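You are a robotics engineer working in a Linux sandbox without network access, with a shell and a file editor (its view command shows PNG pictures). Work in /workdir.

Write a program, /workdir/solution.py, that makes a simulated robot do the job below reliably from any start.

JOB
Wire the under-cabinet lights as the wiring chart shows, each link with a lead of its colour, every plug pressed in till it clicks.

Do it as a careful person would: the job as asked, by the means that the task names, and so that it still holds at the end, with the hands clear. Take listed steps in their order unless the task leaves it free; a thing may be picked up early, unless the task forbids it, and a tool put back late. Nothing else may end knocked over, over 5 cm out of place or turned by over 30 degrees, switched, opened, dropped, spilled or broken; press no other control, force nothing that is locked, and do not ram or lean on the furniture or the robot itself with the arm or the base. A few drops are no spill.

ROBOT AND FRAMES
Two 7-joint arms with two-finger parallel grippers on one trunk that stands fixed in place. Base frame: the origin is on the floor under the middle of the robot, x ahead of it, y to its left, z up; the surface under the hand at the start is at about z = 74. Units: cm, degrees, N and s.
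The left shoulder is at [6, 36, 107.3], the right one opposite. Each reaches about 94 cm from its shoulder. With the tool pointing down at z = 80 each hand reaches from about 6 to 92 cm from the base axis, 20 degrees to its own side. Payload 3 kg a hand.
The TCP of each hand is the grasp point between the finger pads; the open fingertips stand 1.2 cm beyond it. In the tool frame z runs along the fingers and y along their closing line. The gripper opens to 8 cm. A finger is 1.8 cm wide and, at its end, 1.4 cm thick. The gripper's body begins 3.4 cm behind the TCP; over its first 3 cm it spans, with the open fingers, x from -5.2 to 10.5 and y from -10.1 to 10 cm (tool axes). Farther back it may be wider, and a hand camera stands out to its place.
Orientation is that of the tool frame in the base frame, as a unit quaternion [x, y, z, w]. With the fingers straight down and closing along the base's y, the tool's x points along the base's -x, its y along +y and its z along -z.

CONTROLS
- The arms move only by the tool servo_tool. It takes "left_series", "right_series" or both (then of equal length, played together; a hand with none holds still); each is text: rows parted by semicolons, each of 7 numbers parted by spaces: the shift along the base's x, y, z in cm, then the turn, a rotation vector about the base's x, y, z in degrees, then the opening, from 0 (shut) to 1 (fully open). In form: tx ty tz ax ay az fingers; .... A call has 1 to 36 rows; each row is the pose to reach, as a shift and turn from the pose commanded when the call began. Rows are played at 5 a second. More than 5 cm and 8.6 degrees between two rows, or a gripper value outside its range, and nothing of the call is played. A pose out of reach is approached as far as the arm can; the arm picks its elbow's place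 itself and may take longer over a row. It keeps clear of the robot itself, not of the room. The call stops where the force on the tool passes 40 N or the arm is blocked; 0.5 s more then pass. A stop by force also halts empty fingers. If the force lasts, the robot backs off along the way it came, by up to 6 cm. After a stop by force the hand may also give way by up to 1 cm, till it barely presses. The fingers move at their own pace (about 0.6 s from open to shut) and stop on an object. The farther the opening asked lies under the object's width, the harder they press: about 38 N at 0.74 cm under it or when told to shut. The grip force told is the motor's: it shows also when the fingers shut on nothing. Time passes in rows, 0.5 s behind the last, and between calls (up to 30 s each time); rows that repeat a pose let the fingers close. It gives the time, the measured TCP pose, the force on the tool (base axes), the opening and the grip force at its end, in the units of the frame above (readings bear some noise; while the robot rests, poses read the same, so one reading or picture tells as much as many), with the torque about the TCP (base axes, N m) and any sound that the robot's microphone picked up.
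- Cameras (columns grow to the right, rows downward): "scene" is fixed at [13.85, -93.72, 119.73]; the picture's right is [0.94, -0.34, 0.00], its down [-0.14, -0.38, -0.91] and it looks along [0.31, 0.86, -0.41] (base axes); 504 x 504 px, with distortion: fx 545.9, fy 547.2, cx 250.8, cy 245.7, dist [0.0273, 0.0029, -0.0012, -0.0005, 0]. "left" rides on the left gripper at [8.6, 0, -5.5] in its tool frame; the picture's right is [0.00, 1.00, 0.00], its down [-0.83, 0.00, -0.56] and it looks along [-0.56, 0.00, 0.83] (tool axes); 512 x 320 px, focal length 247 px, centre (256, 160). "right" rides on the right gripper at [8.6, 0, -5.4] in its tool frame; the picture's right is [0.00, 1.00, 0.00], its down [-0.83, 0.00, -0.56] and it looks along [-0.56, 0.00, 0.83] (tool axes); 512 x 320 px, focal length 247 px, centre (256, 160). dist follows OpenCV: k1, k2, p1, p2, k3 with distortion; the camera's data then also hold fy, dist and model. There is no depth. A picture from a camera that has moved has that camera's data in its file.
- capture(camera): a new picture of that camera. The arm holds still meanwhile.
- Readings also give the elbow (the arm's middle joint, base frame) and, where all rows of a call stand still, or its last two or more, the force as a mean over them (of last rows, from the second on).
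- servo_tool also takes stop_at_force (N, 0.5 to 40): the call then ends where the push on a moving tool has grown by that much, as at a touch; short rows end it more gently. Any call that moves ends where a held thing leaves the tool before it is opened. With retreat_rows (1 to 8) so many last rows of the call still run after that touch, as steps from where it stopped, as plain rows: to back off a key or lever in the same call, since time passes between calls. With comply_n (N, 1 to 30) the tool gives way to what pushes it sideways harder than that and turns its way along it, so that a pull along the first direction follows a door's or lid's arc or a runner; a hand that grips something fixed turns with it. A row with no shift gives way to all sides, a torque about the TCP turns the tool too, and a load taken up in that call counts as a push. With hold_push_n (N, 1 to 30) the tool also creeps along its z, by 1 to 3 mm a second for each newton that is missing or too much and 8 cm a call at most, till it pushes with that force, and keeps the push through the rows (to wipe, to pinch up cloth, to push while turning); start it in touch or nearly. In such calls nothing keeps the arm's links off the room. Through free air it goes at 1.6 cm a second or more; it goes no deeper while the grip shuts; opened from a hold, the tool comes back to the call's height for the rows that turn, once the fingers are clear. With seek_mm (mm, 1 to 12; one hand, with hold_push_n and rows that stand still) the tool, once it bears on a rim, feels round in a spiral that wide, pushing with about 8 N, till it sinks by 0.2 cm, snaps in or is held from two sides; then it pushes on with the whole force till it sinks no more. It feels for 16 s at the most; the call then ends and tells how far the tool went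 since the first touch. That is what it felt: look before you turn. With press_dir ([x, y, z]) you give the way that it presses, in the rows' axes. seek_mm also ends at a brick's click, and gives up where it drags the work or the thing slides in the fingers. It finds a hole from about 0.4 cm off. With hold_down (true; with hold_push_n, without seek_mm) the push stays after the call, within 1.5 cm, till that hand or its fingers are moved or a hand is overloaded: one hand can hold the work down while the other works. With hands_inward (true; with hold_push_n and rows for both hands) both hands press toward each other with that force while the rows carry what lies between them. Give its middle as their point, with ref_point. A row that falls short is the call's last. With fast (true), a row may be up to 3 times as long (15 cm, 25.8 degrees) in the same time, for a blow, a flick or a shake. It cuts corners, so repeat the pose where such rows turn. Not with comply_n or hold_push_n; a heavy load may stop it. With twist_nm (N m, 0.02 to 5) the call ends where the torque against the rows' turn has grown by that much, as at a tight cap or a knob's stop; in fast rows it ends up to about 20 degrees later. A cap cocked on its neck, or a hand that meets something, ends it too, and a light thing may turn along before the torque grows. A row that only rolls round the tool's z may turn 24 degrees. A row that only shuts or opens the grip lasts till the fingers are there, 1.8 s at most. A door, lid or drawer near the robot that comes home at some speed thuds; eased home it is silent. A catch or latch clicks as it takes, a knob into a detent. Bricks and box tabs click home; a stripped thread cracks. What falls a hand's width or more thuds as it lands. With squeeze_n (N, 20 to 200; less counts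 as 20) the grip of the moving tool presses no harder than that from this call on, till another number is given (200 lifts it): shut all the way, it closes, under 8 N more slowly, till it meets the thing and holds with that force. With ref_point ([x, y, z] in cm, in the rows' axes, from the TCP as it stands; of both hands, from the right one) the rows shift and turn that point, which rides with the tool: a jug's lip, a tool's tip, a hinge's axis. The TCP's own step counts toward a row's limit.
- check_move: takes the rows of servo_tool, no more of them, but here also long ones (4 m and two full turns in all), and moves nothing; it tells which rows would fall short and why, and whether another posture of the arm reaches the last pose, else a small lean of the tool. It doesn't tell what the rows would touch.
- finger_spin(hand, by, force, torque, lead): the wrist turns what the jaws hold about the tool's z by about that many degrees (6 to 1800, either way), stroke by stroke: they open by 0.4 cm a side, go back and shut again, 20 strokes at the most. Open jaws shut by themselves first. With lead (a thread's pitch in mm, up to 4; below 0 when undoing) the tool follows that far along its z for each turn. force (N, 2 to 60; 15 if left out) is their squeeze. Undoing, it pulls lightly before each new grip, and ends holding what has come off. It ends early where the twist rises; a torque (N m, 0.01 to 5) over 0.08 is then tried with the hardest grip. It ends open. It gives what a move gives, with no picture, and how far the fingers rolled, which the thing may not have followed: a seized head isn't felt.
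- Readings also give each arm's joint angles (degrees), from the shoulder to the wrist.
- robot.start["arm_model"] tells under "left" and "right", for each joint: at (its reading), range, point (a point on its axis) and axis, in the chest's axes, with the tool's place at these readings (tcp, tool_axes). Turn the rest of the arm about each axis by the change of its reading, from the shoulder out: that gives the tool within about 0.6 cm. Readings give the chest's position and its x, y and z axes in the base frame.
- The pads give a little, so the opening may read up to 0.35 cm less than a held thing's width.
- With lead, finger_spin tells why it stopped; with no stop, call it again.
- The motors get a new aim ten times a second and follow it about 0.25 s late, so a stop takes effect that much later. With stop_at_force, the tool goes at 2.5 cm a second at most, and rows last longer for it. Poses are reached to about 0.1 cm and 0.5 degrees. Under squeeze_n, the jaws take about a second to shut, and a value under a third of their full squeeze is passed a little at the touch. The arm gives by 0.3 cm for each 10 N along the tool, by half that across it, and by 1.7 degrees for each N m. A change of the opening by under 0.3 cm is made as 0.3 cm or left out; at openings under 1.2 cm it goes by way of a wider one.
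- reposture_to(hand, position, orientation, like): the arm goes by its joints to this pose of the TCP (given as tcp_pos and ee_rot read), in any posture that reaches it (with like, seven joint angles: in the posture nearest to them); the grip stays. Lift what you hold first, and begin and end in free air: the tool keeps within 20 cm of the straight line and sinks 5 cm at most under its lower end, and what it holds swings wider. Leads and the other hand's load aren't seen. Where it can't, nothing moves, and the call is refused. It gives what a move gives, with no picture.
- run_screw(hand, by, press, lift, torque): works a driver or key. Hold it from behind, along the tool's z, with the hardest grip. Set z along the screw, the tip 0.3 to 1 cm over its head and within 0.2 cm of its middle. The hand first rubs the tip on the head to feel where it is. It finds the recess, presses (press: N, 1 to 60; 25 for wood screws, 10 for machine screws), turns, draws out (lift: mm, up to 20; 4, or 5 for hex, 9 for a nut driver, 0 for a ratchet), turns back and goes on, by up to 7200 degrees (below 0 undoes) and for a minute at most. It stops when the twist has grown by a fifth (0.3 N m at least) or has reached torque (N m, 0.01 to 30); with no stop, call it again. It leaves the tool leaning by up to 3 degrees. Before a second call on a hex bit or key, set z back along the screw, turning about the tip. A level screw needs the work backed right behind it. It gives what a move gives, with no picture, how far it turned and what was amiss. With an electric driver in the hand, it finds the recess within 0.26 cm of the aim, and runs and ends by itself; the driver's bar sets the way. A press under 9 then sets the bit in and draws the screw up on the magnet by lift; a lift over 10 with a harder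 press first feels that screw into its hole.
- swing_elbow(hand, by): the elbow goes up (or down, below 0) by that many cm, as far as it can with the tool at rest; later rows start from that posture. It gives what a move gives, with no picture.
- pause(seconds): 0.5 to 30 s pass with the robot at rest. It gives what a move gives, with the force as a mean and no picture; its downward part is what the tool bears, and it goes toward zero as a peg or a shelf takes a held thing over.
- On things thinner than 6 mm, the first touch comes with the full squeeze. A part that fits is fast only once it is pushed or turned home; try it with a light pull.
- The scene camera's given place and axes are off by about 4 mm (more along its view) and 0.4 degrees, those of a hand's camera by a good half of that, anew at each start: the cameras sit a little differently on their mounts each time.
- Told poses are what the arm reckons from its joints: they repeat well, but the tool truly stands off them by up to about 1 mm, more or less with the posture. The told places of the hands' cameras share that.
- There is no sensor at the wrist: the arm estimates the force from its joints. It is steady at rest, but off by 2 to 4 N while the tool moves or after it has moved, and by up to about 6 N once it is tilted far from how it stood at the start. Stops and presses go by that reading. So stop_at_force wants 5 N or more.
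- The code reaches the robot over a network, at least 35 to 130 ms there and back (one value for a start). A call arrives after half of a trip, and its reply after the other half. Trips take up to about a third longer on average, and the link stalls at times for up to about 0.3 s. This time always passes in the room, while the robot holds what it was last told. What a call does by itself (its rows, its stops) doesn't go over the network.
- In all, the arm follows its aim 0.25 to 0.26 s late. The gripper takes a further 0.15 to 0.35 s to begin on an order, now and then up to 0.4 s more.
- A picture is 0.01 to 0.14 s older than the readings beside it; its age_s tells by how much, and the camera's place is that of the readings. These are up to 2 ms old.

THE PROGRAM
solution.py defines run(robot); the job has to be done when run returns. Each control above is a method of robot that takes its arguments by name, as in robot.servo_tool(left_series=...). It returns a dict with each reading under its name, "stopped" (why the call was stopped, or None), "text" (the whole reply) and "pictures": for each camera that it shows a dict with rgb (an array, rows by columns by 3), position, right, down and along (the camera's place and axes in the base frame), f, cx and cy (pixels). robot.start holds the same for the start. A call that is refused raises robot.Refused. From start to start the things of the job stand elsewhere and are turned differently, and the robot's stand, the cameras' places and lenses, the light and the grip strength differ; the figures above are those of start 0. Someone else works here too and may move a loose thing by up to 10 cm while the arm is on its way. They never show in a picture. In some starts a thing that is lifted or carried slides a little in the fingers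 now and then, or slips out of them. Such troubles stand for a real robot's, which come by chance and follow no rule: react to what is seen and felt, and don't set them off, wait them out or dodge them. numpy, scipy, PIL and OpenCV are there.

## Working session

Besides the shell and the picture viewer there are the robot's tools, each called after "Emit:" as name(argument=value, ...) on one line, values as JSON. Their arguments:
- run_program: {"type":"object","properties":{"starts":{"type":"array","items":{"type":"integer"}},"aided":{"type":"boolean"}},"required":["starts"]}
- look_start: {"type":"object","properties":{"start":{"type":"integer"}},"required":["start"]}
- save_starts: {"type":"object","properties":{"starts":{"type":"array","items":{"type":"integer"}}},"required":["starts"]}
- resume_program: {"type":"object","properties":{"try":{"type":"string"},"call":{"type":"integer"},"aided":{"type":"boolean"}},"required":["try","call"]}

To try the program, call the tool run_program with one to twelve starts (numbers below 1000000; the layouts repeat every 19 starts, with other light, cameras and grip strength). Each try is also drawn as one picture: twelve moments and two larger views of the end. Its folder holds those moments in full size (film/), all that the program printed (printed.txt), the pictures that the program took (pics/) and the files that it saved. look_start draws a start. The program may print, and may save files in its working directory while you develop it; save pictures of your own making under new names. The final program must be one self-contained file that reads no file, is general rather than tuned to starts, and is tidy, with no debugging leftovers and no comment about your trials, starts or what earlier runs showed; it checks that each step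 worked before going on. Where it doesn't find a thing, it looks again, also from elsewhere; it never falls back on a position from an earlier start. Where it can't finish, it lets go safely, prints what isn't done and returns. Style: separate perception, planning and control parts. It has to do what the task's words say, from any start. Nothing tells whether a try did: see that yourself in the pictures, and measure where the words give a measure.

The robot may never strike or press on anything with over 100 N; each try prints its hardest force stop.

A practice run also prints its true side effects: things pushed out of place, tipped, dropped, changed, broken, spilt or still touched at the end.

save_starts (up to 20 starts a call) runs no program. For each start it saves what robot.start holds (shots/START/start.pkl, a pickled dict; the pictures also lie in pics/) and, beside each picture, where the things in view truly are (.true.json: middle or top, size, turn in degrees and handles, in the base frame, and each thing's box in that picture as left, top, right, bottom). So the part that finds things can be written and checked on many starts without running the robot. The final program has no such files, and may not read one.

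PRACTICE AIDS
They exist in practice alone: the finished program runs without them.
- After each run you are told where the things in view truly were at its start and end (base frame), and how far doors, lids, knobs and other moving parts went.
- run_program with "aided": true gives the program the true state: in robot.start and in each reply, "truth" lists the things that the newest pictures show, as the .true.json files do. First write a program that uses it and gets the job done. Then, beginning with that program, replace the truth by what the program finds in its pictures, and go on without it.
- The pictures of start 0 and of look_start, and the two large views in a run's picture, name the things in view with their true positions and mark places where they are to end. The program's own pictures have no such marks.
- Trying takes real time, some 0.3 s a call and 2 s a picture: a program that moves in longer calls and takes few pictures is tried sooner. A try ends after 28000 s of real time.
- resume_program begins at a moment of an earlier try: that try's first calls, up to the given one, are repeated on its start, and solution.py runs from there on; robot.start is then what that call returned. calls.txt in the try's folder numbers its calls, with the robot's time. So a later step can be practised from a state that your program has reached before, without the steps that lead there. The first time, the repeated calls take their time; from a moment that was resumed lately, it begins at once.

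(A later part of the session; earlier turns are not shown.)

Emit:
resume_program(try="037_start150", call=69, aided=true)

```text
start 150: the program ran to its end; ended at 152 s after 1 calls; force stops 0; side effects: none; picture: runs/041_start150/film.png
truly, at the start (base frame, cm): black link lead middle [41.8, 37.4, 74.3]; black barrel plug middle [50.5, 37.5, 74.6], turned -105.0 degrees; black barrel plug middle [49.4, 33.1, 74.6], turned -105.0 degrees; red link lead middle [38.3, 22.7, 74.3]; red barrel plug middle [45.2, 28.0, 74.6], turned -67.0 degrees; red barrel plug middle [47.0, 23.9, 74.6], turned -67.0 degrees; white link lead middle [40.1, 13.4, 74.3]; white barrel plug middle [48.8, 13.9, 74.6], turned -101.0 degrees; white barrel plug middle [47.9, 9.5, 74.7], turned -101.0 degrees; white link lead middle [48.3, 10.1, 74.3]; white barrel plug middle [56.9, 8.4, 74.6], turned -115.0 degrees; white barrel plug middle [55.0, 4.4, 74.6], turned -115.0 degrees; white link lead middle [44.4, -29.6, 74.3]; white barrel plug middle [52.1, -25.6, 74.6], turned -78.0 degrees; white barrel plug middle [53.1, -30.0, 74.6], turned -77.0 degrees; blue link lead middle [39.7, -17.9, 74.3]
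truly, at the end (base frame, cm): black link lead middle [41.8, 37.4, 74.3]; black barrel plug middle [50.5, 37.5, 74.6], turned -105.0 degrees; black barrel plug middle [49.4, 33.1, 74.6], turned -105.0 degrees; red link lead middle [38.3, 22.7, 74.3]; red barrel plug middle [45.2, 28.0, 74.6], turned -67.0 degrees; red barrel plug middle [47.0, 23.9, 74.6], turned -67.0 degrees; white link lead middle [58.8, 8.1, 83.4]; white barrel plug middle [63.9, 3.3, 79.9], turned -160.0 degrees; white barrel plug middle [53.1, 3.8, 75.6], turned 134.0 degrees; white link lead middle [48.5, 10.3, 74.3]; white barrel plug middle [56.9, 8.7, 74.6], turned -119.0 degrees; white barrel plug middle [55.1, 4.3, 74.6], turned -115.0 degrees; white link lead middle [44.4, -29.6, 74.3]; white barrel plug middle [52.1, -25.6, 74.6], turned -78.0 degrees; white barrel plug middle [53.1, -30.0, 74.6], turned -77.0 degrees; blue link lead middle [39.7, -17.9, 74.3]
```

Emit:
resume_program(try="037_start150", call=72, aided=true)

```text
start 150: the program ran to its end; ended at 159 s after 1 calls; force stops 0; side effects: ul white2 lead b is still touched; ul white2 lead is still touched; picture: runs/042_start150/film.png
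truly, at the start (base frame, cm): black link lead middle [41.8, 37.4, 74.3]; black barrel plug middle [50.5, 37.5, 74.6], turned -105.0 degrees; black barrel plug middle [49.4, 33.1, 74.6], turned -105.0 degrees; red link lead middle [38.3, 22.7, 74.3]; red barrel plug middle [45.2, 28.0, 74.6], turned -67.0 degrees; red barrel plug middle [47.0, 23.9, 74.6], turned -67.0 degrees; white link lead middle [40.1, 13.4, 74.3]; white barrel plug middle [48.8, 13.9, 74.6], turned -101.0 degrees; white barrel plug middle [47.9, 9.5, 74.7], turned -101.0 degrees; white link lead middle [48.3, 10.1, 74.3]; white barrel plug middle [56.9, 8.4, 74.6], turned -115.0 degrees; white barrel plug middle [55.0, 4.4, 74.6], turned -115.0 degrees; white link lead middle [44.4, -29.6, 74.3]; white barrel plug middle [52.1, -25.6, 74.6], turned -78.0 degrees; white barrel plug middle [53.1, -30.0, 74.6], turned -77.0 degrees; blue link lead middle [39.7, -17.9, 74.3]
truly, at the end (base frame, cm): black link lead middle [41.8, 37.4, 74.3]; black barrel plug middle [50.5, 37.5, 74.6], turned -105.0 degrees; black barrel plug middle [49.4, 33.1, 74.6], turned -105.0 degrees; red link lead middle [38.3, 22.7, 74.3]; red barrel plug middle [45.2, 28.0, 74.6], turned -67.0 degrees; red barrel plug middle [47.0, 23.9, 74.6], turned -67.0 degrees; white link lead middle [59.3, 8.4, 82.0]; white barrel plug middle [63.9, 3.3, 79.9], turned -160.0 degrees; white barrel plug middle [52.7, 3.2, 75.4], turned 138.0 degrees; white link lead middle [48.5, 10.3, 74.3]; white barrel plug middle [56.9, 8.7, 74.6], turned -119.0 degrees; white barrel plug middle [55.2, 4.3, 74.6], turned -117.0 degrees; white link lead middle [44.4, -29.6, 74.3]; white barrel plug middle [52.1, -25.6, 74.6], turned -78.0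 degrees; white barrel plug middle [53.1, -30.0, 74.6], turned -77.0 degrees; blue link lead middle [39.7, -17.9, 74.3]
```

Emit:
resume_program(try="037_start147", call=135, aided=true)

```text
start 147: the program ran to its end; ended at 314 s after 1 calls; force stops 0; side effects: none; picture: runs/043_start147/film.png
truly, at the start (base frame, cm): black link lead middle [38.2, 24.0, 74.3]; black barrel plug middle [46.4, 27.1, 74.6], turned -84.0 degrees; black barrel plug middle [46.9, 22.6, 74.6], turned -84.0 degrees; red link lead middle [25.7, 4.1, 74.3]; red barrel plug middle [34.0, 6.5, 74.6], turned -88.0 degrees; red barrel plug middle [34.1, 2.0, 74.6], turned -88.0 degrees; white link lead middle [32.7, -6.8, 74.3]; white barrel plug middle [41.3, -5.5, 74.6], turned -96.0 degrees; white barrel plug middle [40.9, -9.9, 74.6], turned -96.0 degrees; white link lead middle [34.4, -19.5, 74.5]; white barrel plug middle [41.8, -15.1, 74.6], turned -72.0 degrees; white barrel plug middle [43.1, -18.8, 74.7], turned -72.0 degrees; white link lead middle [38.3, -39.5, 74.3]; white barrel plug middle [46.8, -37.3, 74.6], turned -90.0 degrees; white barrel plug middle [46.8, -41.8, 74.6], turned -90.0 degrees; blue link lead middle [37.2, -25.4, 74.3]
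truly, at the end (base frame, cm): black link lead middle [38.2, 24.0, 74.3]; black barrel plug middle [46.4, 27.1, 74.6], turned -84.0 degrees; black barrel plug middle [46.9, 22.6, 74.6], turned -84.0 degrees; red barrel plug middle [34.0, 6.5, 74.6], turned -88.0 degrees; red barrel plug middle [34.1, 2.0, 74.6], turned -88.0 degrees; white link lead middle [48.1, -6.5, 84.3]; white barrel plug middle [48.0, -10.4, 75.7], turned -42.0 degrees; white barrel plug middle [53.9, -7.4, 79.8], turned -20.0 degrees; white link lead middle [57.6, -17.4, 83.9]; white barrel plug middle [53.9, -11.6, 79.8], turned 138.0 degrees; white barrel plug middle [61.9, -16.0, 79.2], turned 91.0 degrees; blue link lead middle [37.2, -25.4, 74.3]; blue barrel plug middle [45.6, -27.8, 74.6], turned -120.0 degrees; blue barrel plug middle [43.3, -31.6, 74.6], turned -121.0 degrees; wiring chart middle [78.6, -8.8, 87.3], turned -95.0 degrees
```

Emit:
resume_program(try="037_start147", call=138, aided=true)

```text
start 147: the program ran to its end; ended at 320 s after 1 calls; force stops 0; side effects: ul white2 lead a is still touched; ul white2 lead is still touched; ul white3 lead is still touched; picture: runs/044_start147/film.png
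truly, at the start (base frame, cm): black link lead middle [38.2, 24.0, 74.3]; black barrel plug middle [46.4, 27.1, 74.6], turned -84.0 degrees; black barrel plug middle [46.9, 22.6, 74.6], turned -84.0 degrees; red link lead middle [25.7, 4.1, 74.3]; red barrel plug middle [34.0, 6.5, 74.6], turned -88.0 degrees; red barrel plug middle [34.1, 2.0, 74.6], turned -88.0 degrees; white link lead middle [32.7, -6.8, 74.3]; white barrel plug middle [41.3, -5.5, 74.6], turned -96.0 degrees; white barrel plug middle [40.9, -9.9, 74.6], turned -96.0 degrees; white link lead middle [34.4, -19.5, 74.5]; white barrel plug middle [41.8, -15.1, 74.6], turned -72.0 degrees; white barrel plug middle [43.1, -18.8, 74.7], turned -72.0 degrees; white link lead middle [38.3, -39.5, 74.3]; white barrel plug middle [46.8, -37.3, 74.6], turned -90.0 degrees; white barrel plug middle [46.8, -41.8, 74.6], turned -90.0 degrees; blue link lead middle [37.2, -25.4, 74.3]
truly, at the end (base frame, cm): white link lead middle [48.9, -4.5, 82.2]; white barrel plug middle [48.0, -10.6, 75.3], turned -152.0 degrees; white barrel plug middle [53.9, -7.4, 79.8], turned -20.0 degrees; white barrel plug middle [53.9, -11.6, 79.8], turned 138.0 degrees; wiring chart middle [78.6, -8.8, 87.3], turned -95.0 degrees
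```

```bash
cd /workdir && ls && ls dev && wc -l dev/p*.py && cat dev/p0_model.py
```

```text
dev
pics
runs
shots
solution.py
start0
tmp
base0.py
build.py
hook.py
land.py
load.py
old
p0_model.py
p1_percept.py
p2_plan.py
p3_control.py
p4_job.py
rec.py
resume.py
st.py
tr.py
vp.py
vs.py
vu.py
vv.py
  243 dev/p0_model.py
  418 dev/p1_percept.py
  469 dev/p2_plan.py
  116 dev/p3_control.py
  475 dev/p4_job.py
 1721 total
"""Wire the under-cabinet lights: six leads, each plugged into the two sockets that the chart names.

Parts: the model of the things, perception, planning, control, and the job that ties them together.
Lengths are in cm, angles in degrees, and poses are 4 x 4 matrices in the base frame.
"""
import itertools
import re
from dataclasses import dataclass

import cv2
import numpy as np
from scipy import ndimage
from scipy.optimize import least_squares
from scipy.spatial.transform import Rotation

# ======================================================================================================
# Model: the chart, the board, a lead and the hand
# ======================================================================================================

HANDS = ("left", "right")
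SIDE = {"left": 1.0, "right": -1.0}
TABLE_Z = 74.0
UP = np.array([0.0, 0.0, 1.0])

# The chart's links. The first socket of each is in the front row; the crowded hub is served first.
LINKS = (
    ("white", "hub 2", "range IN"),
    ("white", "hub 1", "sink IN"),
    ("white", "hub 3", "nook IN"),
    ("red", "dimmer OUT", "hub IN"),
    ("black", "driver OUT", "dimmer IN"),
    ("blue", "corner IN", "range OUT"),
)
COLOURS = ("white", "red", "black", "blue")

# Board frame: origin on the table under the middle of the front edge, x to the back, y to the left.
SOCKETS = {
    "driver OUT": (3.85, 27.44, 4.8),
    "dimmer IN": (3.85, 20.28, 4.4),
    "dimmer OUT": (3.85, 13.68, 4.4),
    "hub IN": (3.85, 5.85, 4.4),
    "hub 1": (3.85, 1.65, 4.4),
    "hub 2": (3.85, -2.52, 4.4),
    "hub 3": (3.85, -6.70, 4.4),
    "nook IN": (3.85, -15.18, 3.8),
    "corner IN": (3.85, -29.12, 3.8),
    "sink IN": (11.85, 6.96, 3.8),
    "range IN": (11.85, -6.94, 3.8),
    "range OUT": (11.85, -32.88, 3.8),
}
PLAIN_SOCKETS = ("dimmer IN", "dimmer OUT", "nook IN", "corner IN", "sink IN", "range IN", "range OUT")

# Boxes (x from, x to, y from, y to, top) with their shade.
PLATE = (0.0, 16.6, -40.0, 40.0, 1.6)
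DEVICES = (
    ((1.05, 5.75, 25.5, 29.9, 4.8), "dark"),
    ((1.05, 5.75, 29.9, 37.2, 4.8), "mixed"),
    ((1.05, 5.55, 12.05, 21.8, 4.4), "light"),
    ((1.05, 5.55, -8.8, 8.0, 4.4), "dark"),
    ((1.6, 5.1, -16.6, -13.8, 3.8), "light"),
    ((0.7, 6.3, -22.5, -16.9, 3.8), "light"),
    ((1.6, 5.1, -30.5, -27.8, 3.8), "light"),
    ((0.7, 6.3, -36.4, -30.8, 3.8), "light"),
    ((9.5, 13.1, 5.2, 34.7, 3.8), "light"),
    ((9.5, 13.1, -34.7, -5.2, 3.8), "light"),
    ((15.1, 16.7, -40.0, 40.0, 4.5), "dark"),
)
WORKTOP = (-29.0, -0.5, -54.0, 54.0, 1.5)      # the room before the board in which loose plugs lie
KNOB = (2.7, 5.1, 15.7, 18.2, 4.9)
NEIGHBOUR = (-28.0, 30.0, -120.0, -54.0, 9.0)   # the next workplace on the bench, with its parts
CHART_FOOT, CHART_LEAN, CHART_TOP, CHART_HALF_WIDTH = 17.5, 31.0, 27.5, 32.0

# A plug, measured back from its tip, and its cord.
PIN_END, BODY_END, RELIEF_END = 1.0, 3.6, 4.8
BODY_MIDDLE = (PIN_END + BODY_END) / 2
BODY_HALF, CORD_RADIUS, CORD_LENGTH, PLUG_SPACING = 0.65, 0.23, 25.0, 4.5

# Boxes of the hand in the tool frame (lower corner, upper corner).
HAND_BOXES = (
    ((-2.5, -10.1, -5.5), (2.5, 10.1, -3.4)),
    ((-3.2, -10.1, -12.6), (3.2, 10.1, -5.5)),
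    ((-5.25, -1.7, -8.2), (-2.0, 1.7, -4.6)),
    ((7.6, -1.2, -7.4), (10.5, 1.2, -4.9)),
    ((3.2, -0.5, -10.0), (8.4, 0.5, -7.2)),
)


def finger_boxes(width):
    """Boxes of both fingers in the tool frame at this opening."""
    half = width / 2
    one = (((-0.9, half, -1.0), (0.9, half + 1.45, 1.2)), ((-1.05, half + 0.3, -3.4), (1.05, half + 2.6, -1.0)))
    other = tuple(((a[0], -b[1], a[2]), (b[0], -a[1], b[2])) for a, b in one)
    return one + other


# ======================================================================================================
# Geometry
# ======================================================================================================

def unit(v):
    v = np.asarray(v, float)
    return v / np.maximum(np.linalg.norm(v, axis=-1, keepdims=True), 1e-9)


def turn(axis, degrees):
    """Rotation matrices about an axis, given as a letter or as vectors."""
    axis = np.eye(3)["xyz".index(axis)] if isinstance(axis, str) else unit(axis)
    vectors = axis * np.radians(np.asarray(degrees, float))[..., None]
    return Rotation.from_rotvec(vectors.reshape(-1, 3)).as_matrix().reshape(vectors.shape + (3,))


def rotation_vector(matrices):
    """Rotation vectors, in degrees."""
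    vectors = Rotation.from_matrix(matrices.reshape(-1, 3, 3)).as_rotvec(degrees=True)
    return vectors.reshape(matrices.shape[:-1])


def transposed(matrices):
    return np.swapaxes(matrices, -1, -2)


def make_pose(position, rotation):
    position, rotation = np.asarray(position, float), np.asarray(rotation, float)
    pose = np.zeros(np.broadcast_shapes(position.shape[:-1], rotation.shape[:-2]) + (4, 4))
    pose[..., :3, :3], pose[..., :3, 3], pose[..., 3, 3] = rotation, position, 1.0
    return pose


def shifted(pose, by):
    return make_pose(pose[..., :3, 3] + by, pose[..., :3, :3])


def to_outer(pose, points):
    """Points given in the frame of a pose, in the frame that the pose is given in."""
    return np.asarray(points, float) @ transposed(pose[..., :3, :3]) + pose[..., None, :3, 3]


def to_inner(pose, points):
    return (np.asarray(points, float) - pose[..., None, :3, 3]) @ pose[..., :3, :3]


def pose_gap(a, b):
    """Distance and angle between poses."""
    cosine = ((a[..., :3, :3] * b[..., :3, :3]).sum((-1, -2)) - 1) / 2
    return np.linalg.norm(a[..., :3, 3] - b[..., :3, 3], axis=-1), np.degrees(np.arccos(np.clip(cosine, -1, 1)))


def blend(a, b, share):
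    """The pose at a share of the straight way from a to b."""
    vector = rotation_vector(b[..., :3, :3] @ transposed(a[..., :3, :3]))
    rotation = turn(vector, np.linalg.norm(vector, axis=-1) * share) @ a[..., :3, :3]
    return make_pose(a[..., :3, 3] * (1 - share) + b[..., :3, 3] * share, rotation)


def subdivide(poses, step, angle):
    """Poses along a path (first axis), without its start, at most a step and an angle apart."""
    fine = []
    for a, b in zip(poses[:-1], poses[1:]):
        distance, rotation = pose_gap(a, b)
        count = int(max(1, np.ceil(max(np.max(distance) / step, np.max(rotation) / angle))))
        fine += [blend(a, b, (k + 1) / count) for k in range(count)]
    return fine


def box_corners(low, high):
    return np.array(list(itertools.product(*zip(low, high))), float)


def box_distance(points, low, high):
    """Signed distance of points from a box."""
    gap = np.maximum(np.asarray(low, points.dtype) - points, points - np.asarray(high, points.dtype))
    return np.sqrt((np.maximum(gap, 0) ** 2).sum(-1)) + np.minimum(gap.max(-1), 0)


def standing_box(box):
    """Lower and upper corner of a box that stands on the table."""
    return (box[0], box[2], 0.0), (box[1], box[3], box[4])


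def across(axis):
    """Two directions square to an axis; the second is level."""
    level = unit(np.cross(UP, axis) + [0.0, 1e-6, 0.0])
    return np.cross(level, axis), level


DOWN = np.diag([-1.0, 1.0, -1.0])


@dataclass(eq=False)
class Plug:
    """A plug: the middle of its body, the direction to its tip, and how far it is rolled from level."""
    colour: str
    centre: np.ndarray
    axis: np.ndarray
    roll: float = 0.0
    score: float = 1.0

    def frame(self, roll=0.0):
        """The frame at the tip: z along the plug, y square to a face, or rolled on by an angle."""
        return make_pose(self.at(0), np.c_[np.array(across(self.axis)).T, self.axis] @ turn("z", self.roll + roll))

    def with_pose(self, centre, axis, roll):
        """This plug moved a little, and rolled on by an angle."""
        face, (steep, level) = self.frame(roll)[:3, 1], across(axis)
        return Plug(self.colour, centre, axis, np.degrees(np.arctan2(-face @ steep, face @ level)), self.score)

    def rolled(self, angle):
        return Plug(self.colour, self.centre, self.axis, self.roll + angle, self.score)

    def facing(self, direction, step=90.0):
        """This plug, rolled by whole steps so that its frame's y looks most nearly in a direction."""
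        x, y, _ = direction @ self.frame()[:3, :3]
        return self.rolled(step * np.round(np.degrees(np.arctan2(-x, y)) / step))

    def gap(self, other):
        return np.linalg.norm(self.centre - other.centre)

    def at(self, back):
        """Points on the axis, measured back from the tip."""
        return self.centre + np.multiply.outer(BODY_MIDDLE - np.asarray(back, float), self.axis)

    @property
    def lying(self):
        return abs(self.axis[2]) < 0.14 and self.centre[2] < TABLE_Z + BODY_HALF + 0.35


class Board:
    """The board with the devices, at a pose."""

    def __init__(self, x, y, z, yaw):
        self.place = np.array([x, y, z, yaw], float)
        self.pose = make_pose([x, y, z], turn("z", yaw))

    def point(self, local):
        return to_outer(self.pose, [local])[0]

    def socket(self, name):
        return self.point(SOCKETS[name])

    def seated_plug(self, colour, name):
        return Plug(colour, self.socket(name) + (BODY_MIDDLE - PIN_END) * UP, -UP)
```

```bash
cd /workdir && cat dev/p4_job.py
```

```text
# ======================================================================================================
# The job
# ======================================================================================================

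def note(*words):
    pass


class Wiring:
    """Finds the board and the leads, and plugs one lead after the other in."""

    STEPS, PATIENCE = 60, 12        # at most so many steps in all, and so many in vain for one plug

    def __init__(self, robot):
        self.rig = Rig(robot)
        self.planner = Planner(self.rig.arms)
        self.board = None
        self.loose = []             # plugs last seen lying on the table
        self.survey_due = False     # whether they may have been moved since
        self.seated = {}            # socket -> plug
        self.failures = dict.fromkeys(COLOURS, 0)       # steps since a plug of each colour last went in
        self.parked = set()
        self.inspection_due = False

    # ------------------------------------------------------------------------------------ getting about

    def obstacles(self, without=(), cords=()):
        def kept(plug):
            return all(plug.gap(other) > 1.2 for other in without)

        pairs = [(self.seated[a], self.seated[b]) for _, a, b in LINKS if {a, b} <= set(self.seated)]
        loose = list(filter(kept, self.loose))
        return Obstacles(self.board, filter(kept, self.seated.values()), loose,
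                         [cord_between(*pair) for pair in pairs + pair_up(loose)] + list(cords))

    def rise(self, hand):
        """Up to where the arm may swing freely; where the straight way is out of reach, toward the hand's own side."""
        self.unhook(hand)
        for share in (0.0, 0.4, 0.8):
            pose = self.rig.pose(hand)
            pose[:2, 3] += share * ([48.0, 15.0 * SIDE[hand]] - pose[:2, 3])
            if pose[2, 3] < GATE_Z - 3:
                self.rig.follow(hand, [at_height(pose, max(pose[2, 3], LOOSE_CARRY_Z)), gate_over(pose)])
            if self.rig.pose(hand)[2, 3] > LOOSE_CARRY_Z - 1:
                return
        raise Setback(f"the {hand} hand cannot rise")

    def unhook(self, hand):
        """Gently up from among the cords. A hand that catches on one goes down again and slips out another way."""
        start = self.rig.pose(hand)
        if start[2, 3] > LOOSE_CARRY_Z - 1:
            return
        for aside in ((0, 0, 0), (-9, 0, 0), (-3, 7, 0), (-3, -7, 0), (9, 0, 0)):
            pose = start @ make_pose(aside, np.eye(3))
            pose = at_height(pose, max(pose[2, 3], start[2, 3]))
            stopped = self.rig.follow(hand, [pose, at_height(pose, GATE_Z - 5)], step=1.5, stop_at_force=12)
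            if "force" not in (stopped or ""):
                return
            note("HOOKED", aside)
            self.rig.follow(hand, [at_height(self.rig.pose(hand), start[2, 3]), start], step=1.5, stop_at_force=12)

    def park(self, hand):
        if hand not in self.parked:
            self.rise(hand)
            place = make_pose([32.0, 62.0 * SIDE[hand], GATE_Z + 6], turn("z", 45 * SIDE[hand]) @ DOWN)
            self.rig.reposture(hand, place, [-45.0, -25.0, 0.0, 140.0, 0.0, 60.0, 0.0])
            self.parked.add(hand)

    def enter(self, entry, path, obstacles):
        """Bring a hand to its gate, with the other one parked. Tells whether it can follow a path from there."""
        rig, hand = self.rig, entry.hand
        self.park(HANDS[1 - HANDS.index(hand)])
        self.rise(hand)
        self.parked.discard(hand)
        try:
            rig.reposture(hand, entry.gate, entry.joints, halvings=1)
        except Setback:
            return False
        rig.opening[hand] = FULL_WIDTH
        return (self.planner.can_follow(hand, rig.joints(hand), [entry.gate, *path], obstacles)
                and rig.in_reach(hand, path))

    def look(self, poses, hands=HANDS):
        """Pictures from those of the viewpoints that are in reach."""
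        obstacles, views = self.obstacles(), []
        for entry in self.planner.tours(sorted(hands, key=self.parked.__contains__), poses, obstacles):
            if self.enter(entry, poses, obstacles):
                for pose in poses:
                    self.rig.go(entry.hand, [pose])
                    views.append(self.rig.view(entry.hand))
                return views
        half = len(poses) // 2
        return self.look(poses[:half], hands) + self.look(poses[half:], hands) if half else []

    # ------------------------------------------------------------------------------------ finding things

    def locate_board(self):
        """Find the board, fit it to its sockets with both hands' cameras, and note the leads before it."""
        overviews = []
        for attempt, y in enumerate((0.0, -20.0, 20.0, -8.0, 8.0)):
            self.park("left")
            self.rise("right")
            self.parked.discard("right")
            lookout = make_pose([42.0, y, GATE_Z], turn("y", -10) @ DOWN)
            self.rig.reposture("right", lookout, [35, 10, 0, 125, 0, 60, 35])
            overviews.append(self.rig.view("right"))
            self.board = find_board(overviews)
            if self.board:
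                self.planner.variety = 0.5 * attempt
                views = [view for hand in HANDS[::-1] for view in
                         self.look(self.socket_viewpoints(SIDE[hand]) + self.table_viewpoints(SIDE[hand]), [hand])]
                self.board = refine_board(self.board, views, self.rig.mounts)
            if self.board:
                return self.note_loose(views)
        raise Setback("the board and its sockets are not to be seen")

    def socket_viewpoints(self, side):
        middle, end = (4.0, 15.0) if side > 0 else (-14.0, -27.0)
        at, nearer = self.board.point, self.planner.chance(1)[0]
        return [viewpoint(at((7, middle, 4)), -35 * side, 60 + 5 * nearer, 22 - nearer),
                viewpoint(at((8, middle + 4 * side, 4)), 0, 80, 23 - nearer),
                viewpoint(at((7, end, 4)), 35 * side, 62 + 5 * nearer, 21 - nearer)]

    def table_viewpoints(self, side):
        shift = self.planner.chance(2) * [3, -4]
        return [viewpoint(self.board.point((-14 + shift[0], (y + shift[1]) * side, 0)), 0, elevation, 34)
                for y, elevation in ((33, 82), (11, 70))]

    def board_viewpoints(self, side):
        return [viewpoint(self.board.point((5, y * side, 5)), azimuth * side, elevation, 27)
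                for y, azimuth, elevation in ((27, 25, 42), (20, -25, 50), (3, 20, 38))]

    def note_loose(self, views, around=None):
        """Note the plugs that lie on the worktop, or on the part of it around a place."""
        low, high = to_outer(self.board.pose, standing_box(WORKTOP))
        if around is not None:
            low, high = np.maximum(low, around - 11), np.minimum(high, around + 11)
        if (high - low)[:2].min() > 2:
            found = [plug for colour in COLOURS for plug in find_plugs(views, self.board, colour, low, high, True)]
            self.loose = distinct([plug for plug in found if plug.score > 0.68]
                                  + [plug for plug in self.loose if box_distance(plug.centre, low, high) > 0])
        note("loose", [(p.colour, p.centre[:2].round(1).tolist(), round(float(p.score), 2)) for p in self.loose])

    def survey(self):
        views = [view for side in (-1, 1) for view in self.look(self.table_viewpoints(side))]
        self.note_loose(views)
        self.survey_due = False
        return views

    def free_plugs(self, views, colour, low, high):
        """The plugs of a colour within a box, in any pose, that are not in a socket."""
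        obstacles = self.obstacles()

        def free(plug):
            return obstacles.distance(plug.centre[None], obstacles.boxes)[0] > 0.15 and all(
                np.linalg.norm((plug.centre - other.centre) / [1.3, 1.3, 4.0]) > 1 for other in self.seated.values())

        low = np.r_[low[:2], self.board.place[2] + 0.4]
        plugs = [plug for plug in find_plugs(views, self.board, colour, low, high, False)
                 if plug.score > 0.62 and free(plug)]
        plugs = distinct([refine_plug(views, self.board, plug, False) for plug in plugs[:8]])
        note("free", [(to_inner(self.board.pose, [p.centre])[0].round(1).tolist(), p.axis.round(2).tolist(), round(p.roll), round(p.score, 2)) for p in plugs if p.score > 0.5])
        return [plug for plug in plugs if credit(plug) > 0.67 and free(plug)]

    def look_around(self, colour, target, lift):
        """The free plugs of a colour around a place, and the pictures that show them."""
        bearing, views = self.planner.jitter(10), []
        for angles in (((-50, 52), (0, 45), (50, 52), (0, 80)), ((-75, 68), (0, 92), (75, 68), (0, 110))):
            if len(views) < 3:
                views += self.look([viewpoint(target, azimuth + bearing, elevation, 18 + elevation / 10 + lift)
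                                    for azimuth, elevation in angles])
        if len(views) < 2:
            return [], views
        self.note_loose(views, target)
        return self.free_plugs(views, colour, target - [14, 16, 0], target + [14, 16, 8]), views

    def leads_unplugged(self, colour):
        return sum(link[0] == colour and not self.taken(link) for link in LINKS)

    def resting_leads(self, colour):
        """The loose leads of a colour, each with the number of others that lie on it."""
        leads = pair_up(self.loose)
        return [(lead, sum(covers(other, lead) for other in leads)) for lead in leads if lead[0].colour == colour]

    def find_tethered(self, colour, socket):
        """The free plug of the lead whose other plug sits in this socket, or None, and pictures that show it."""
        seated, alone = self.seated[socket], not self.leads_unplugged(colour)
        for offset, lift in (((-6.0, 0.0, -2.5), 0.0), ((2.0, 0.0, 0.0), 4.0)):
            plugs, views = self.look_around(colour, self.board.point(np.add(SOCKETS[socket], offset)), lift)
            for plug in sorted(plugs, key=credit, reverse=True):
                if alone and plug.gap(seated) < CORD_LENGTH or hangs_on(views, self.board, plug, seated):
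                    return plug, views
        return None, []

    def find_stray(self, colour, views, known):
        """Up to two plugs of a lead that does not lie as leads at rest do, and pictures that show them."""
        def stray(plugs):
            return [plug for plug in plugs if all(plug.gap(other) > 1.2 for other in known)]

        views = views + [view for side in (-1, 1) for view in self.look(self.board_viewpoints(side))]
        low, high = to_outer(self.board.pose, [(WORKTOP[0], WORKTOP[2], 0), (CHART_FOOT + 3, WORKTOP[3], 10)])
        lying = [plug for plug in self.loose if plug.colour == colour]
        for guess in distinct(stray(self.free_plugs(views, colour, low, high) + lying))[:4]:
            plugs, views = self.look_around(colour, guess.centre, 4.0 * (guess.centre[0] > self.board.place[0]))
            if stray(plugs):
                return sorted(stray(plugs), key=guess.gap)[:2], views
        return [], []

    def find_loose(self, colour, socket):
        """Plugs of an unplugged lead, each facing the way its cord bends, and pictures of them. A stray comes first."""
        random = self.planner.random.random
        views = self.survey() if self.survey_due or not self.resting_leads(colour) else []
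        leads = self.resting_leads(colour)
        doubted = views and self.planner.variety * random() > 0.8
        if not leads or doubted or views and len(leads) < self.leads_unplugged(colour) and random() < 0.7:
            known = [] if doubted else [plug for lead, _ in leads for plug in lead]
            plugs, views = self.find_stray(colour, views, known)
            cords = [trace_cord(views, self.board, plug) for plug in plugs]
            if plugs:
                return [plug.facing(cord[15] - cord[4]) for plug, cord in zip(plugs, cords)], views
        if not leads:
            raise Setback(f"no loose {colour} lead is to be seen")
        costs = [np.linalg.norm((lead[0].centre + lead[1].centre) / 2 - self.board.socket(socket)) / 30 + 2 * covered
                 for lead, covered in leads]
        (one, other), _ = leads[np.argmin(costs + 2 * self.planner.chance(len(leads)))]
        return [one.facing(other.centre - one.centre), other.facing(one.centre - other.centre)], []

    def inspect(self):
        """Look at the sockets, and forget the plugs that are not in them."""
        views = [view for side in (-1, 1) for view in self.look(self.board_viewpoints(side))]
        self.inspection_due = False
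        self.seated = {socket: plug for socket, plug in self.seated.items() if not is_missing(views, self.board, plug)}
        note("inspect", len(views), list(self.seated))

    # ------------------------------------------------------------------------------------ handling a plug

    def approach(self, transfers):
        """Bring a hand over its plug, in the best way that the arm can follow. Gives that way, or None."""
        obstacles = self.obstacles()
        for transfer in cheapest_first(transfers)[:8]:
            if self.enter(transfer.entry, [transfer.hover, transfer.frame @ transfer.grip, *transfer.carry], obstacles):
                note("transfer", transfer.entry.hand, round(transfer.entry.cost, 2), "slant", round(np.degrees(np.arctan2(-transfer.grip[0, 2], transfer.grip[2, 2]))), "offset", transfer.grip[0, 3], "droll", round(float(np.degrees(np.arccos(np.clip(transfer.frame[:3, 1] @ transfer.plug.frame()[:3, 1], -1, 1))))), "grasp z", transfer.hover[:3, 2].round(2), "end z", transfer.carry[-1][:3, 2].round(2), len(transfers), "goal y", transfer.goal.frame()[:3, 1].round(2))
                self.rig.go(transfer.entry.hand, [transfer.hover])
                return transfer
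        return None

    def aim(self, transfer, views):
        """The plug's frame after a last look from the hand that is to take it."""
        plug, newest = transfer.plug, self.rig.view(transfer.entry.hand)
        seen = refine_plug(views + [newest], self.board, plug, plug.lying)
        score, seen_from = plug_scores([newest], self.board, seen.colour, seen.centre, seen.axis)
        note("hover", seen.centre - plug.centre, seen.axis - plug.axis, round(seen.score, 2), round(float(score), 2), round(float(seen_from), 2))
        note_truth(seen)
        if score < 0.45 and (seen_from > 0.6 or not views):
            raise Setback("the plug is no longer where it was")
        closing = unit(transfer.frame[:3, 1] - seen.axis * (transfer.frame[:3, 1] @ seen.axis))
        return make_pose(seen.at(0), np.c_[np.cross(closing, seen.axis), closing, seen.axis])

    def grasp(self, hand, frame, grip):
        """Shut the fingers on what lies in this frame."""
        rig, tool = self.rig, frame @ grip
        rig.opening[hand] = APPROACH_WIDTH
        rig.go(hand, [backed_off(frame, tool, distance) for distance in (6.0, 3.0)], step=2.0)
        rig.follow(hand, [tool], step=0.5, stop_at_force=8)
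        if pose_gap(rig.pose(hand), tool)[0] > 0.6:
            raise Setback("something is in the fingers' way")
        rig.set_fingers(hand, 0.0)

    def check_hold(self, hand):
        if not self.rig.holds_plug(hand):
            raise Setback("the fingers hold no plug")

    def find_socket(self, hand, grip):
        """Feel for the socket under the held plug, and push the plug into it."""
        rig, over, snaps = self.rig, self.rig.pose(hand), self.rig.sounds.count("snap")
        for offset in (0.0, -0.7, 0.7):
            if offset:
                rig.go(hand, [at_height(rig.pose(hand), over[2, 3]), toward_plug(over, grip, offset)], step=1.0)
            sank = rig.seek(hand, 25)
            note("seek", offset, (rig.pose(hand)[:3, 3] - over[:3, 3]).round(2), "turned", pose_gap(rig.pose(hand), over)[1].round(1), "w", rig.width(hand), sank, rig.sounds.count("snap") > snaps)
            if sank or rig.sounds.count("snap") > snaps:
                return
            self.check_hold(hand)
        raise Setback("the plug does not find its socket")

    def push_anew(self, hand, pose, force):
        """Grip a plug that stands in its socket anew, which frees it of side loads, and push it down with a force."""
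        rig = self.rig
        rig.set_fingers(hand, RELEASE_WIDTH)
        rig.follow(hand, [pose], step=0.2, angle=1.0, stop_at_force=12)
        if pose_gap(rig.pose(hand), pose)[0] > 0.25:
            rig.follow(hand, [pose], step=0.2, angle=1.0, stop_at_force=12)
        rig.set_fingers(hand, 0.0)
        if rig.holds_plug(hand):
            rig.follow(hand, [shifted(pose, -3.4 * UP)], step=0.12, stop_at_force=force)
        note("regrip", (self.rig.pose(hand)[:3, 3] - pose[:3, 3]).round(2), self.rig.sounds.count("snap"))

    def press_home(self, hand, grip):
        """Press the held plug in till it clicks, and then once more, since the click comes just short of home."""
        rig, over, snaps = self.rig, self.rig.pose(hand), self.rig.sounds.count("snap")
        self.find_socket(hand, grip)
        for deeper in (0.15, 0.35, 0.0):
            if rig.sounds.count("snap") == snaps:
                self.check_hold(hand)
                self.push_anew(hand, shifted(toward_plug(over, grip, deeper), -(OVER_SOCKET + 0.25) * UP), 34)
        if rig.sounds.count("snap") == snaps:
            raise Setback("the plug does not go home")
        self.push_anew(hand, shifted(toward_plug(over, grip, 0.15), -(OVER_SOCKET + 0.7) * UP), 22)

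    def put_back(self, hand, way):
        """Carry a held plug back along the way that it came."""
        way = subdivide([way[0], *way], 1.0, 6.0)
        distance, angle = pose_gap(self.rig.pose(hand), np.array(way))
        back = way[np.argmin(distance + angle / 10)::-1]
        if len(back) < 3 or not self.rig.follow(hand, back[:-2], step=2.5):
            self.rig.follow(hand, back[-2:], step=0.5, stop_at_force=8)

    def let_go(self, hand, grip):
        rig = self.rig
        rig.set_fingers(hand, max(RELEASE_WIDTH, rig.width(hand) + 0.6))
        pose = rig.pose(hand)
        frame = pose @ np.linalg.inv(grip)
        rig.follow(hand, [backed_off(frame, pose, 2.0), backed_off(frame, pose, 6.0)], step=1.5, stop_at_force=12)
        self.rise(hand)

    def plug_in(self, transfer, frame, socket):
        """Take the plug in this frame to a socket and press it in, or else put it back. The hand ends clear."""
        rig, hand, way = self.rig, transfer.entry.hand, []
        try:
            self.grasp(hand, frame, transfer.grip)
            self.check_hold(hand)
            way = [rig.pose(hand), shifted(rig.pose(hand), 2.0 * UP), *transfer.carry[1:]]
            rig.go(hand, way[1:2], step=0.4)
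            self.check_hold(hand)
            self.loose = [plug for plug in self.loose if plug.gap(transfer.plug) > 1.2]
            self.seated.pop(socket, None)
            rig.go(hand, way[2:], step=2.5)
            self.check_hold(hand)
            dev_view(self.rig, hand)
            self.press_home(hand, transfer.grip)
            self.seated[socket] = transfer.goal
        except Setback:
            if way and rig.holds_plug(hand):
                self.put_back(hand, way)
            raise
        finally:
            self.let_go(hand, transfer.grip)

    # ------------------------------------------------------------------------------------ mending a bad lie

    def lay_out(self, plug):
        """Lift a loose lead by its cord and draw it out in free room before the board."""
        self.survey_due = True
        _, views = self.look_around(plug.colour, plug.at(RELIEF_END + 4) * [1, 1, 0] + plug.centre[2] * UP, 3.0)
        cord = trace_cord(views, self.board, plug)
        note("LAY OUT", to_inner(self.board.pose, cord[::4]).round(1).tolist())
        own = [other for other in self.loose if other.colour == plug.colour and other.gap(plug) < 8]
        obstacles = self.obstacles(own)
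        transfer = self.approach(self.planner.lay_downs(plug, cord, obstacles))
        if not transfer:
            raise Setback("no way is found to take the lead")
        hand = transfer.entry.hand
        try:
            self.grasp(hand, shifted(transfer.frame, -0.4 * UP), transfer.grip)
            self.rig.go(hand, transfer.carry, step=2.0)
        finally:
            self.let_go(hand, transfer.grip)

    def reseat(self, socket, free):
        """Pull a lead's only seated plug, lift the lead and plug it in again, so that its free plug lands anew."""
        seated, self.inspection_due = self.seated[socket], True
        if free:
            seated = seated.facing(unit((free.centre - seated.centre) * [1, 1, 0]) + 0.5 * seated.frame()[:3, 1])
        free = free or Plug(seated.colour, seated.centre + 7 * seated.frame()[:3, 1] - 4 * UP, seated.axis)
        note("RESEAT", seated.frame()[:3, 1].round(2))
        at_plug, at_socket = self.obstacles([seated, free], [tether(seated, free)[4:]]), self.obstacles([seated, free])
        transfer = self.approach(self.planner.transfers(seated, socket, at_plug, at_socket, False))
        if not transfer:
            raise Setback("no way is found to take the lead")
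        self.plug_in(transfer, transfer.frame, socket)
        self.loose = [plug for plug in self.loose if plug.gap(free) > 1.2]

    # ------------------------------------------------------------------------------------ the links

    def taken(self, link):
        return [socket for socket in link[1:] if socket in self.seated]

    def open_links(self):
        return [link for link in LINKS if len(self.taken(link)) < 2]

    def begin_link(self, colour, socket):
        """Bring a plug of an unplugged lead into a socket, or else lay that lead out where this can be done."""
        plugs, views = self.find_loose(colour, socket)
        transfer = self.failures[colour] % 4 != 3 and self.approach(
            [transfer for plug in plugs for transfer in
             self.planner.transfers(plug, socket, self.obstacles([plug]), self.obstacles(plugs), False)])
        if transfer:
            self.plug_in(transfer, self.aim(transfer, views), socket)
            self.loose = [plug for plug in self.loose if all(plug.gap(taken) > 1.2 for taken in plugs)]
        else:
            self.lay_out(plugs[0])

    def approach_tethered(self, plug, taken, socket):
        at_plug, at_socket = self.obstacles([plug], [tether(self.seated[taken], plug)]), self.obstacles([plug])
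        return self.approach(self.planner.transfers(plug, socket, at_plug, at_socket, True))

    def finish_link(self, colour, taken, empty):
        """Bring the free plug of a half-done link into its socket, if need be by way of a rest, or let it land anew."""
        plug, views = self.find_tethered(colour, taken)
        note_truth(plug) if plug else None
        if plug and self.failures[colour] % 4 != 3:
            transfer, rest = self.approach_tethered(plug, taken, empty), RESTS.get(empty)
            if transfer:
                return self.plug_in(transfer, self.aim(transfer, views), empty)
            if self.failures[colour] > 1 and rest and rest not in self.seated:
                transfer = self.approach_tethered(plug, taken, rest)
            if transfer:
                note("REST")
                self.plug_in(transfer, self.aim(transfer, views), rest)
                transfer = self.approach_tethered(self.seated.pop(rest), taken, empty)
                if not transfer:
                    raise Setback("no way is found to take the plug from its rest")
                return self.plug_in(transfer, transfer.frame, empty)
        self.reseat(taken, plug)

    def next_link(self):
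        """The link to work on. A half-done one comes first, so that the plugs of like leads are not mixed up."""
        def urgency(link):
            covered = min((covered for _, covered in self.resting_leads(link[0])), default=1)
            return 2 * self.failures[link[0]] // self.PATIENCE, not self.taken(link), covered

        links = [link for link in self.open_links() if self.failures[link[0]] < self.PATIENCE]
        return min(links, key=urgency, default=None)

    def advance(self, link):
        """Do the next step of a link. Each failure varies the next plan more."""
        colour, taken, before, pops = link[0], self.taken(link), len(self.seated), self.rig.sounds.count("pop")
        self.planner.variety = min(0.4 * self.failures[colour], 2.0)
        note("=====", link, self.failures[colour])
        try:
            if taken:
                self.finish_link(colour, taken[0], link[2] if taken[0] == link[1] else link[1])
            else:
                self.begin_link(colour, link[1])
        except Setback as setback:
            self.survey_due = True
            print(f"The {colour} link needs another try: {setback}.")
            note("SETBACK", setback)
            dev_scene(self.rig)
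        self.inspection_due |= self.rig.sounds.count("pop") > pops
        self.failures[colour] = 0 if len(self.seated) > before else self.failures[colour] + 1

    def work(self):
        try:
            self.locate_board()
            for _ in range(self.STEPS):
                if self.inspection_due or not self.next_link():
                    self.inspect()
                if not self.next_link():
                    break
                self.advance(self.next_link())
        except Setback as setback:
            print(setback)
        for hand in HANDS:
            try:
                self.park(hand)
            except Setback as setback:
                print(setback)
        for colour, first, second in self.open_links():
            print(f"Not done: the {colour} link between {first} and {second}.")


def run(robot):
    Wiring(robot).work()
```

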